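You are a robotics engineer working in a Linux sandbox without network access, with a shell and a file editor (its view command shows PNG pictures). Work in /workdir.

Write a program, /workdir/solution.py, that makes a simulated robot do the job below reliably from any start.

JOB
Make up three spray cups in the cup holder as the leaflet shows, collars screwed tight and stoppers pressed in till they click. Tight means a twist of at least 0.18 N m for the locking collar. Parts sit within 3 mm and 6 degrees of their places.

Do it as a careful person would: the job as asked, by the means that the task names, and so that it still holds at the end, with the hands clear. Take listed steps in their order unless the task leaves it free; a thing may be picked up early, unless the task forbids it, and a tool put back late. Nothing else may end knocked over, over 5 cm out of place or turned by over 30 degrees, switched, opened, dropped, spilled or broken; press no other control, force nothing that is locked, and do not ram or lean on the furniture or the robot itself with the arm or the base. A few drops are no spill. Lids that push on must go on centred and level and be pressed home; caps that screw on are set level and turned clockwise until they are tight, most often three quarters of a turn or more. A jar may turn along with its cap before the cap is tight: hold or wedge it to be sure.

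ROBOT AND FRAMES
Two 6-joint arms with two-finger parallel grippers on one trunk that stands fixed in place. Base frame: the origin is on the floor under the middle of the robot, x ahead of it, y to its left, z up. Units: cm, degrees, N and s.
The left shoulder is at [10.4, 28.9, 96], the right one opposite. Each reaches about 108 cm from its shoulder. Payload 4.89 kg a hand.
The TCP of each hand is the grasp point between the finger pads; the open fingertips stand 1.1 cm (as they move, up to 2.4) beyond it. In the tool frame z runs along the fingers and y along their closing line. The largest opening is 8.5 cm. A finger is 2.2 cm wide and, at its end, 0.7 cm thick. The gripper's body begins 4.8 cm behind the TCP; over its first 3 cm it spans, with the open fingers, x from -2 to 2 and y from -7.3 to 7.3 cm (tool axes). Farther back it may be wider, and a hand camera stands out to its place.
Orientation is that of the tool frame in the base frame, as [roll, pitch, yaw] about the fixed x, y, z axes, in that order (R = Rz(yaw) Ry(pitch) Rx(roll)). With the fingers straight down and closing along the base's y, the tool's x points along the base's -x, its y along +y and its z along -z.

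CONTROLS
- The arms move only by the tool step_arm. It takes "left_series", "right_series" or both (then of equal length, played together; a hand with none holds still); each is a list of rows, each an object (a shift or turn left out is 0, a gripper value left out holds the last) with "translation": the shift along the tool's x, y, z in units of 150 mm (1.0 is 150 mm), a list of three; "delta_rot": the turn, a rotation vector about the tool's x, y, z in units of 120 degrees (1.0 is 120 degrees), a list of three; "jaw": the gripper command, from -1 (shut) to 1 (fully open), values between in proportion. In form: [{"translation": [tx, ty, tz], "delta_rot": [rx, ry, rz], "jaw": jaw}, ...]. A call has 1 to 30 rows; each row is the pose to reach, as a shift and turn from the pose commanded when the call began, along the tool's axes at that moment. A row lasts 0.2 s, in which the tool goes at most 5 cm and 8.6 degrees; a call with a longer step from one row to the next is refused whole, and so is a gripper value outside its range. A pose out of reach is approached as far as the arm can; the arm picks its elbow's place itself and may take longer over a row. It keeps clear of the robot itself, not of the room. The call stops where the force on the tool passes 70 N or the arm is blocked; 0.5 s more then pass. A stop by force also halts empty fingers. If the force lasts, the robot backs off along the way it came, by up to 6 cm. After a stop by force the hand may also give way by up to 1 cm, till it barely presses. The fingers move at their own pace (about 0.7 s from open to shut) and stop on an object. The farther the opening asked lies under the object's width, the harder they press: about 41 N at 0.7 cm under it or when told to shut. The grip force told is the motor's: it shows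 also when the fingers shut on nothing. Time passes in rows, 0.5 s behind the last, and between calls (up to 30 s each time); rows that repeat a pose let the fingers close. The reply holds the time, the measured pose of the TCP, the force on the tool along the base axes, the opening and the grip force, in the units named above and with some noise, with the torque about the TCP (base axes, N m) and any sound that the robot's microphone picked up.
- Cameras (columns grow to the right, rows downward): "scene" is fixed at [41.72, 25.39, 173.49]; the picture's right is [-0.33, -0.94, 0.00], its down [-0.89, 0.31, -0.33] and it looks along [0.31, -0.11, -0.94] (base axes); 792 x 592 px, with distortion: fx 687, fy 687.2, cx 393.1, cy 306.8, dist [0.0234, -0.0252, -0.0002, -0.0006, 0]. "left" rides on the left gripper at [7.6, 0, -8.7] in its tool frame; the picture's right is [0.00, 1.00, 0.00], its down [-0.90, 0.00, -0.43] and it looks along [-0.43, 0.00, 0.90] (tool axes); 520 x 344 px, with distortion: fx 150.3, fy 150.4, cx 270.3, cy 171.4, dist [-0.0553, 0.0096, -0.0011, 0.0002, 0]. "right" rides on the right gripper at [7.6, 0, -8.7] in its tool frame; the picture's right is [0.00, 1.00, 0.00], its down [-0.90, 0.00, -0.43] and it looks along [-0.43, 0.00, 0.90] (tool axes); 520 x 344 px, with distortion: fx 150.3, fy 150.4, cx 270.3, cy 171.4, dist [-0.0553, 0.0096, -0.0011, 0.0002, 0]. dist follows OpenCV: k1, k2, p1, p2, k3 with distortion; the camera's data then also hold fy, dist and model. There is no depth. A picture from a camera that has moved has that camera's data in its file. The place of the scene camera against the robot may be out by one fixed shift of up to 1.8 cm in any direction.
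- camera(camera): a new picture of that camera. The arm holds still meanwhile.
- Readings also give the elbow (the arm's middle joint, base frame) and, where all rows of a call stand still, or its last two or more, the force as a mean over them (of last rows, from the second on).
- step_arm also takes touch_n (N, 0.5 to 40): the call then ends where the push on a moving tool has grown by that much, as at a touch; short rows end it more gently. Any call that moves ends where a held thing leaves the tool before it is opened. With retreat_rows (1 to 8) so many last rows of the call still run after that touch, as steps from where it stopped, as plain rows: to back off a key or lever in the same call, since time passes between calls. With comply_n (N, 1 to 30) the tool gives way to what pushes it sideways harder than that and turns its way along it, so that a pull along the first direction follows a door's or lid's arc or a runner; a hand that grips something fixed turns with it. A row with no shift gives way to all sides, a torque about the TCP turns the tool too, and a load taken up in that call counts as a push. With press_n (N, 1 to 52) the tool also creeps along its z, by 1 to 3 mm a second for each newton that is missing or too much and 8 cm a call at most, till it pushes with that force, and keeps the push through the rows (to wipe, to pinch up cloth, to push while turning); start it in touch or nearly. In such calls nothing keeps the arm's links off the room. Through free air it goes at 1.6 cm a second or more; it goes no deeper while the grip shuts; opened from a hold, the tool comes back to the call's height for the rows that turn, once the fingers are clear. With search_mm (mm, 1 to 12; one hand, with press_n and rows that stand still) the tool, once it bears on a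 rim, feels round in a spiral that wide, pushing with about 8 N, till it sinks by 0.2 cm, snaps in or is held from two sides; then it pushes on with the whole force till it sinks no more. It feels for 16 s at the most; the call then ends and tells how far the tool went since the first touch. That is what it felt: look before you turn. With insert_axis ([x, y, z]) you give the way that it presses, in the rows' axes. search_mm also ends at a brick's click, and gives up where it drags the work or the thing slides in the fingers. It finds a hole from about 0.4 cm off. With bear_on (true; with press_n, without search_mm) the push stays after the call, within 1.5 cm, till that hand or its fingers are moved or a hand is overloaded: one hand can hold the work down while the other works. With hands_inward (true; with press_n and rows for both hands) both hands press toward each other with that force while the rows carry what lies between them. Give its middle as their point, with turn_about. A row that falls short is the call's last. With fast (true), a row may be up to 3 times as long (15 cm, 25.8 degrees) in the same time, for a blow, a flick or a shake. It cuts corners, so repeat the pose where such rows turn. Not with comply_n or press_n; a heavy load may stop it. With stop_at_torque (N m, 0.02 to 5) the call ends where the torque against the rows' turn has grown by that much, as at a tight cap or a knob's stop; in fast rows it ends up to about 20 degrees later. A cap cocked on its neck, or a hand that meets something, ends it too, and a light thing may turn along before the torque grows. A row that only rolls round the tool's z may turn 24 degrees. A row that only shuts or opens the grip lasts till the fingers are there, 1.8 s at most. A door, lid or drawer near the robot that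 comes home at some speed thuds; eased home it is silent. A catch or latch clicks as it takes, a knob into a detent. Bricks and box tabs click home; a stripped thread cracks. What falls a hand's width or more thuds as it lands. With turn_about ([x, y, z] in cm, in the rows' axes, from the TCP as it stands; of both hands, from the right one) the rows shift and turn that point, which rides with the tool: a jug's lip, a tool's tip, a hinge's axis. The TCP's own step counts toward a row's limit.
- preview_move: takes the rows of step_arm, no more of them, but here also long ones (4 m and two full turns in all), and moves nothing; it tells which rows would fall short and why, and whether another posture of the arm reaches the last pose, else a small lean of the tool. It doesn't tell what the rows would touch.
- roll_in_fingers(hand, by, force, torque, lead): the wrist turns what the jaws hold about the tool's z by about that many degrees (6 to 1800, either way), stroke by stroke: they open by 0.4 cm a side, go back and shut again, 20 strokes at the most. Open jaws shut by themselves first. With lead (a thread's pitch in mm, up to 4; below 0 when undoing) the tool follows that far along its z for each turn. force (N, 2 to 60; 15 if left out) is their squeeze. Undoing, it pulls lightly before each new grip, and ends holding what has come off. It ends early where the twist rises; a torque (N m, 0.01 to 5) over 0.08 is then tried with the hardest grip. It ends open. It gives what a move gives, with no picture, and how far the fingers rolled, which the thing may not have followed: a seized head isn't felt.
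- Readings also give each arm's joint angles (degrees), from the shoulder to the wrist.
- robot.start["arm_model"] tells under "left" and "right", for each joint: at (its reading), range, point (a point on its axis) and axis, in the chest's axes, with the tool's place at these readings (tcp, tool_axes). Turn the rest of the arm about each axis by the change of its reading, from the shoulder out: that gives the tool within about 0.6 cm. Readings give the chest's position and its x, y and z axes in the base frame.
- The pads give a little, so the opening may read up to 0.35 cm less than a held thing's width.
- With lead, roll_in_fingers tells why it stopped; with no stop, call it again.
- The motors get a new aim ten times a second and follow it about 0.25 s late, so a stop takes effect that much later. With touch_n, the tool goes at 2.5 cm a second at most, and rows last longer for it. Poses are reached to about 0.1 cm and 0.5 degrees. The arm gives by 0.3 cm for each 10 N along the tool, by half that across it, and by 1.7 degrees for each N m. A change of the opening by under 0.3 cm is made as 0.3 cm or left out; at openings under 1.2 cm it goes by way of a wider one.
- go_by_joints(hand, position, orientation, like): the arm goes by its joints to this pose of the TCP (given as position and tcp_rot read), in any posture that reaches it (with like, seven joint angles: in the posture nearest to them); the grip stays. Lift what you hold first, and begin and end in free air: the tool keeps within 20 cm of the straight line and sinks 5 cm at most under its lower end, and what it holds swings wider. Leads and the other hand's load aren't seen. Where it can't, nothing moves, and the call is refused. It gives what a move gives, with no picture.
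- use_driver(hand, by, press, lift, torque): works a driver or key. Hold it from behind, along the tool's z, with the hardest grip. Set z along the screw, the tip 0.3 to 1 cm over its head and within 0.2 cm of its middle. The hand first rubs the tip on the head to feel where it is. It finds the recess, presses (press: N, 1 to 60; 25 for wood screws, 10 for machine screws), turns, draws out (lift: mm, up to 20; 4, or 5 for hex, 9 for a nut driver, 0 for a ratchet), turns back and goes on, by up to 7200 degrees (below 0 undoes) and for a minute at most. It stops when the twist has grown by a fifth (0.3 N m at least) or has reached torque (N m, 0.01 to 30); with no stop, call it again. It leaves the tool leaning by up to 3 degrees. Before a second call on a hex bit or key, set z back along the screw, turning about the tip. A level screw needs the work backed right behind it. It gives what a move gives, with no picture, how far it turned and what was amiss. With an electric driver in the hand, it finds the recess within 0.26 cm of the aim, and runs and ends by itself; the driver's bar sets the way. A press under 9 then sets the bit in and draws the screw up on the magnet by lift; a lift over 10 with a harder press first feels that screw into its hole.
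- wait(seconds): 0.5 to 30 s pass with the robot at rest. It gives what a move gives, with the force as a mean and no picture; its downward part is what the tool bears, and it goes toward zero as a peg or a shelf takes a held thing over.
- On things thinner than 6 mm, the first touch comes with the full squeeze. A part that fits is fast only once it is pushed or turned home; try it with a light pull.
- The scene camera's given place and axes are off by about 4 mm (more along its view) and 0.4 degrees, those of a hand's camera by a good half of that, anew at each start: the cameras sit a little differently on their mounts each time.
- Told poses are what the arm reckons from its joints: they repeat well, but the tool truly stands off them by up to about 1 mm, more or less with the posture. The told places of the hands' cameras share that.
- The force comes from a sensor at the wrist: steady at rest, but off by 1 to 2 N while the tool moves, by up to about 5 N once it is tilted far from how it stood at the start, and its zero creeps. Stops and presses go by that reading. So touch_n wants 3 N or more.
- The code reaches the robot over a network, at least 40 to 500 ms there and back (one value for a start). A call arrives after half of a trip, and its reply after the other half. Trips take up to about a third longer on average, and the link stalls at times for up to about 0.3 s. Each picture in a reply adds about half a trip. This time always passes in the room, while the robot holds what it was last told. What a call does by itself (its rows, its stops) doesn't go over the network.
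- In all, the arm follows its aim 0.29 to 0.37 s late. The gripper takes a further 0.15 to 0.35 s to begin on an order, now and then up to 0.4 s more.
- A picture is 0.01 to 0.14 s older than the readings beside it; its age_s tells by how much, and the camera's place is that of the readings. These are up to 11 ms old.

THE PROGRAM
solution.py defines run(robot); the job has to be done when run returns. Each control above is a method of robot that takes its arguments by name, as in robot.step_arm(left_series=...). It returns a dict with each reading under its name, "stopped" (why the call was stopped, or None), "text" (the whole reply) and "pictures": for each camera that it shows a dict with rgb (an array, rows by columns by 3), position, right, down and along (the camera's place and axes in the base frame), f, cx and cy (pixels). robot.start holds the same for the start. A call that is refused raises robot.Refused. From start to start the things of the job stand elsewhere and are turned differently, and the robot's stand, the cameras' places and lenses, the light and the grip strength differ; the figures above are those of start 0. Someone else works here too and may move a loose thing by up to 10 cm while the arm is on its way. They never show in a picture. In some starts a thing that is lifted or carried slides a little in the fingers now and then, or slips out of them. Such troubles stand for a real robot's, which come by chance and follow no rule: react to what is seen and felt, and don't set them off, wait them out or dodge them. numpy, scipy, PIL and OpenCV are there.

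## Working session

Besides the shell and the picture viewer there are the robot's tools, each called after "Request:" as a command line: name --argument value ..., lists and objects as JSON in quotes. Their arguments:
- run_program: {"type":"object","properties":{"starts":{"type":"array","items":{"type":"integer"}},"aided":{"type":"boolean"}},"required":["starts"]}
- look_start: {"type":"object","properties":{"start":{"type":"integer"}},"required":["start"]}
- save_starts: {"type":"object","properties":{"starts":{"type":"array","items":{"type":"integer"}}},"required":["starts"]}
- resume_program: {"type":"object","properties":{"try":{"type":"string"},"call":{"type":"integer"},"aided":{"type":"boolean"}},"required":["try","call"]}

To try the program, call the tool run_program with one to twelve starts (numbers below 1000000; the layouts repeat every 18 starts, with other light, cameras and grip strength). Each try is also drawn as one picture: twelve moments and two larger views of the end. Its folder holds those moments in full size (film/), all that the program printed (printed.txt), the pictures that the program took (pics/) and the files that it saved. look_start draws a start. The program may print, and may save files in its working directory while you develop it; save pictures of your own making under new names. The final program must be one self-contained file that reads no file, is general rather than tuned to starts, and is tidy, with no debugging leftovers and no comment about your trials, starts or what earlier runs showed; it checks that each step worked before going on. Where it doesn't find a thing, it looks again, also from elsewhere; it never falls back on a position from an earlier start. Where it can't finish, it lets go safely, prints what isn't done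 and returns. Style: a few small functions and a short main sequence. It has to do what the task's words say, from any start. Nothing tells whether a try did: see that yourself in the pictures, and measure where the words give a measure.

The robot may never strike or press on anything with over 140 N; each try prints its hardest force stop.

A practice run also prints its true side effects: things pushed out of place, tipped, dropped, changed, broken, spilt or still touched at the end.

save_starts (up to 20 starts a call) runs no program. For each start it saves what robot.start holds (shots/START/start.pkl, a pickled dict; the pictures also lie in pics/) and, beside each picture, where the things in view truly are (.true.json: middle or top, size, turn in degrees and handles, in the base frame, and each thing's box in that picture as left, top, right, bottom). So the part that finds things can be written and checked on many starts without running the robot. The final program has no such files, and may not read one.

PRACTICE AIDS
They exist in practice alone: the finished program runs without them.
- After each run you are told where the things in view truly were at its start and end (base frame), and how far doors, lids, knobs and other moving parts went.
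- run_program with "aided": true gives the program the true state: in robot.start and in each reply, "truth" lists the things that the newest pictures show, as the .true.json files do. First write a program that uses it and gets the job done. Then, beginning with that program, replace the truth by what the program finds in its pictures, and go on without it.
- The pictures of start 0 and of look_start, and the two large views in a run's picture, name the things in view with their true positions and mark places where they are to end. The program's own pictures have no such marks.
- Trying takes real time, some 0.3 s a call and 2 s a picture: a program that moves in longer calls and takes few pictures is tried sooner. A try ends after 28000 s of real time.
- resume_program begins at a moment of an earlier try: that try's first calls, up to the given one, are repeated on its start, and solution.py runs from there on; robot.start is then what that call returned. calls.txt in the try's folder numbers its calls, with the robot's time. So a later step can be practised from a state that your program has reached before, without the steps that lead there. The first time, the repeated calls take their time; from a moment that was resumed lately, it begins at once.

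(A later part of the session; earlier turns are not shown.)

View /tmp/ends.png

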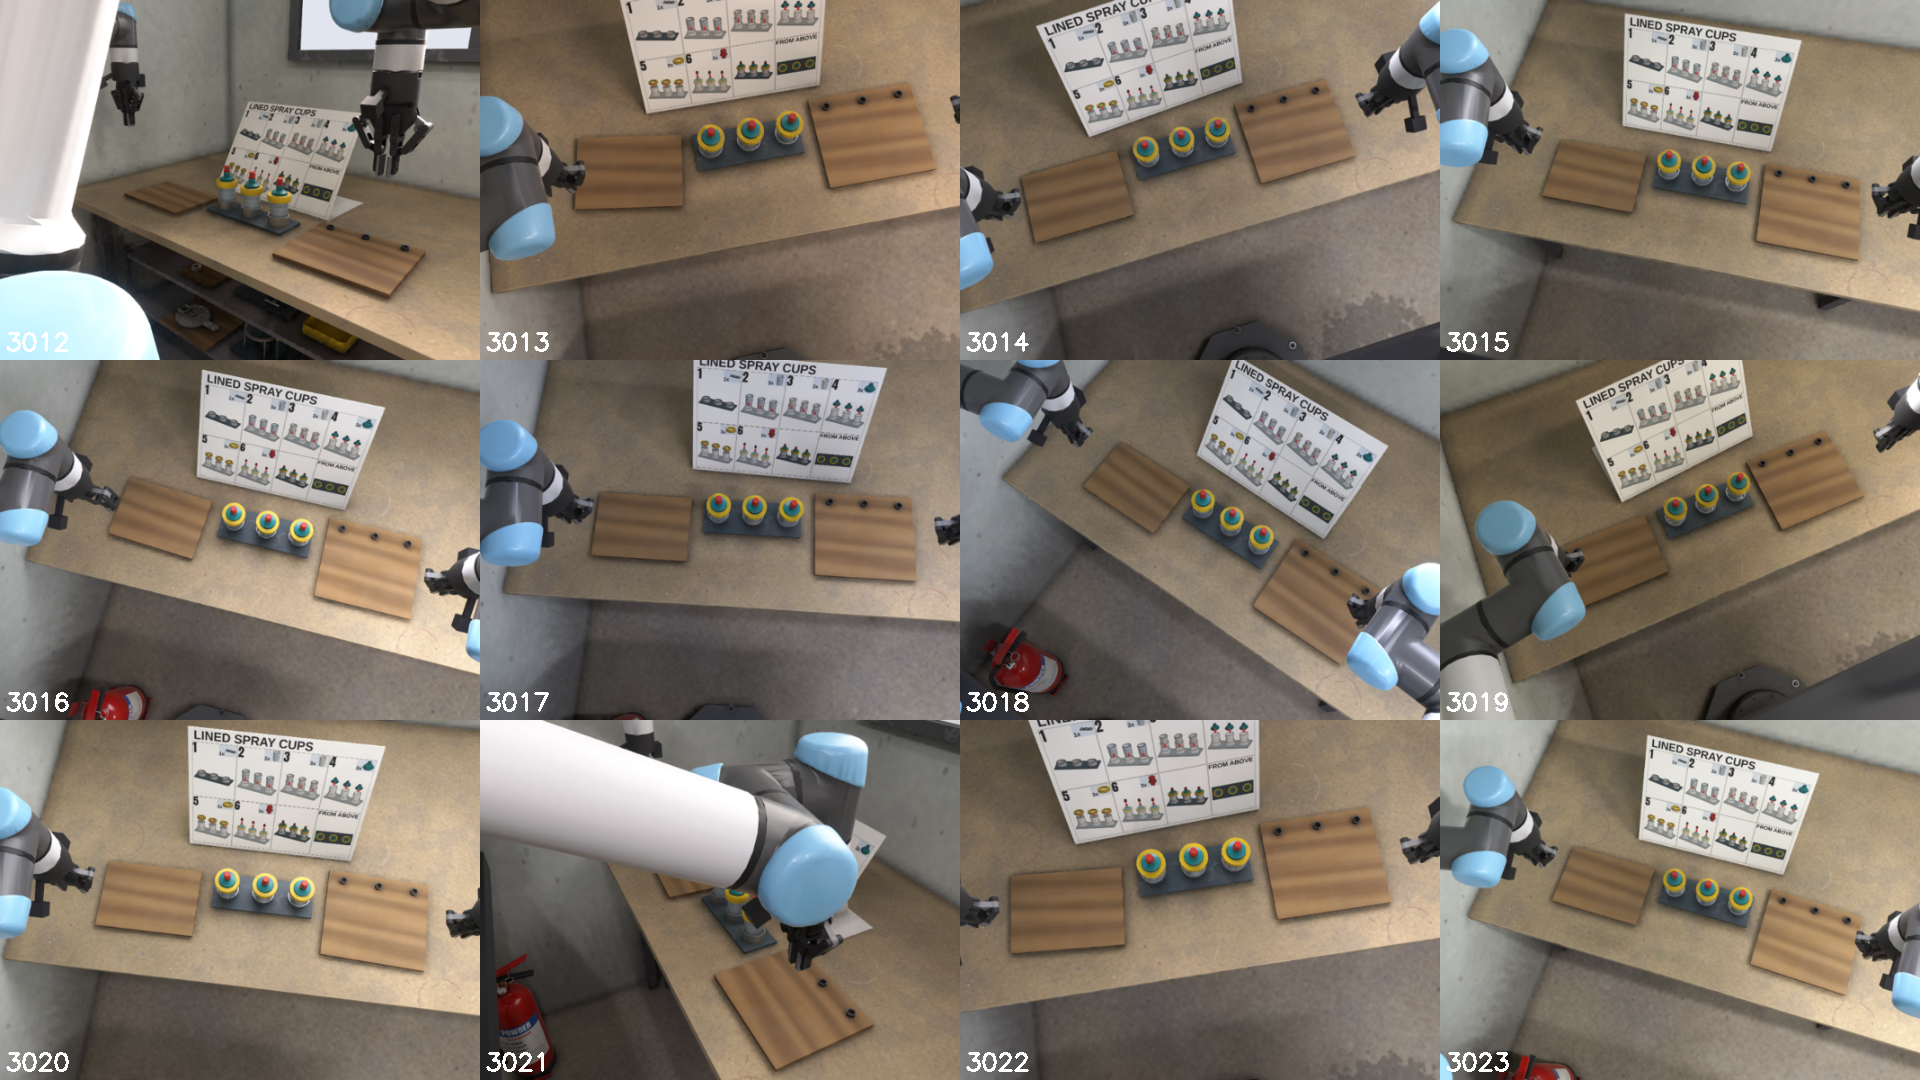

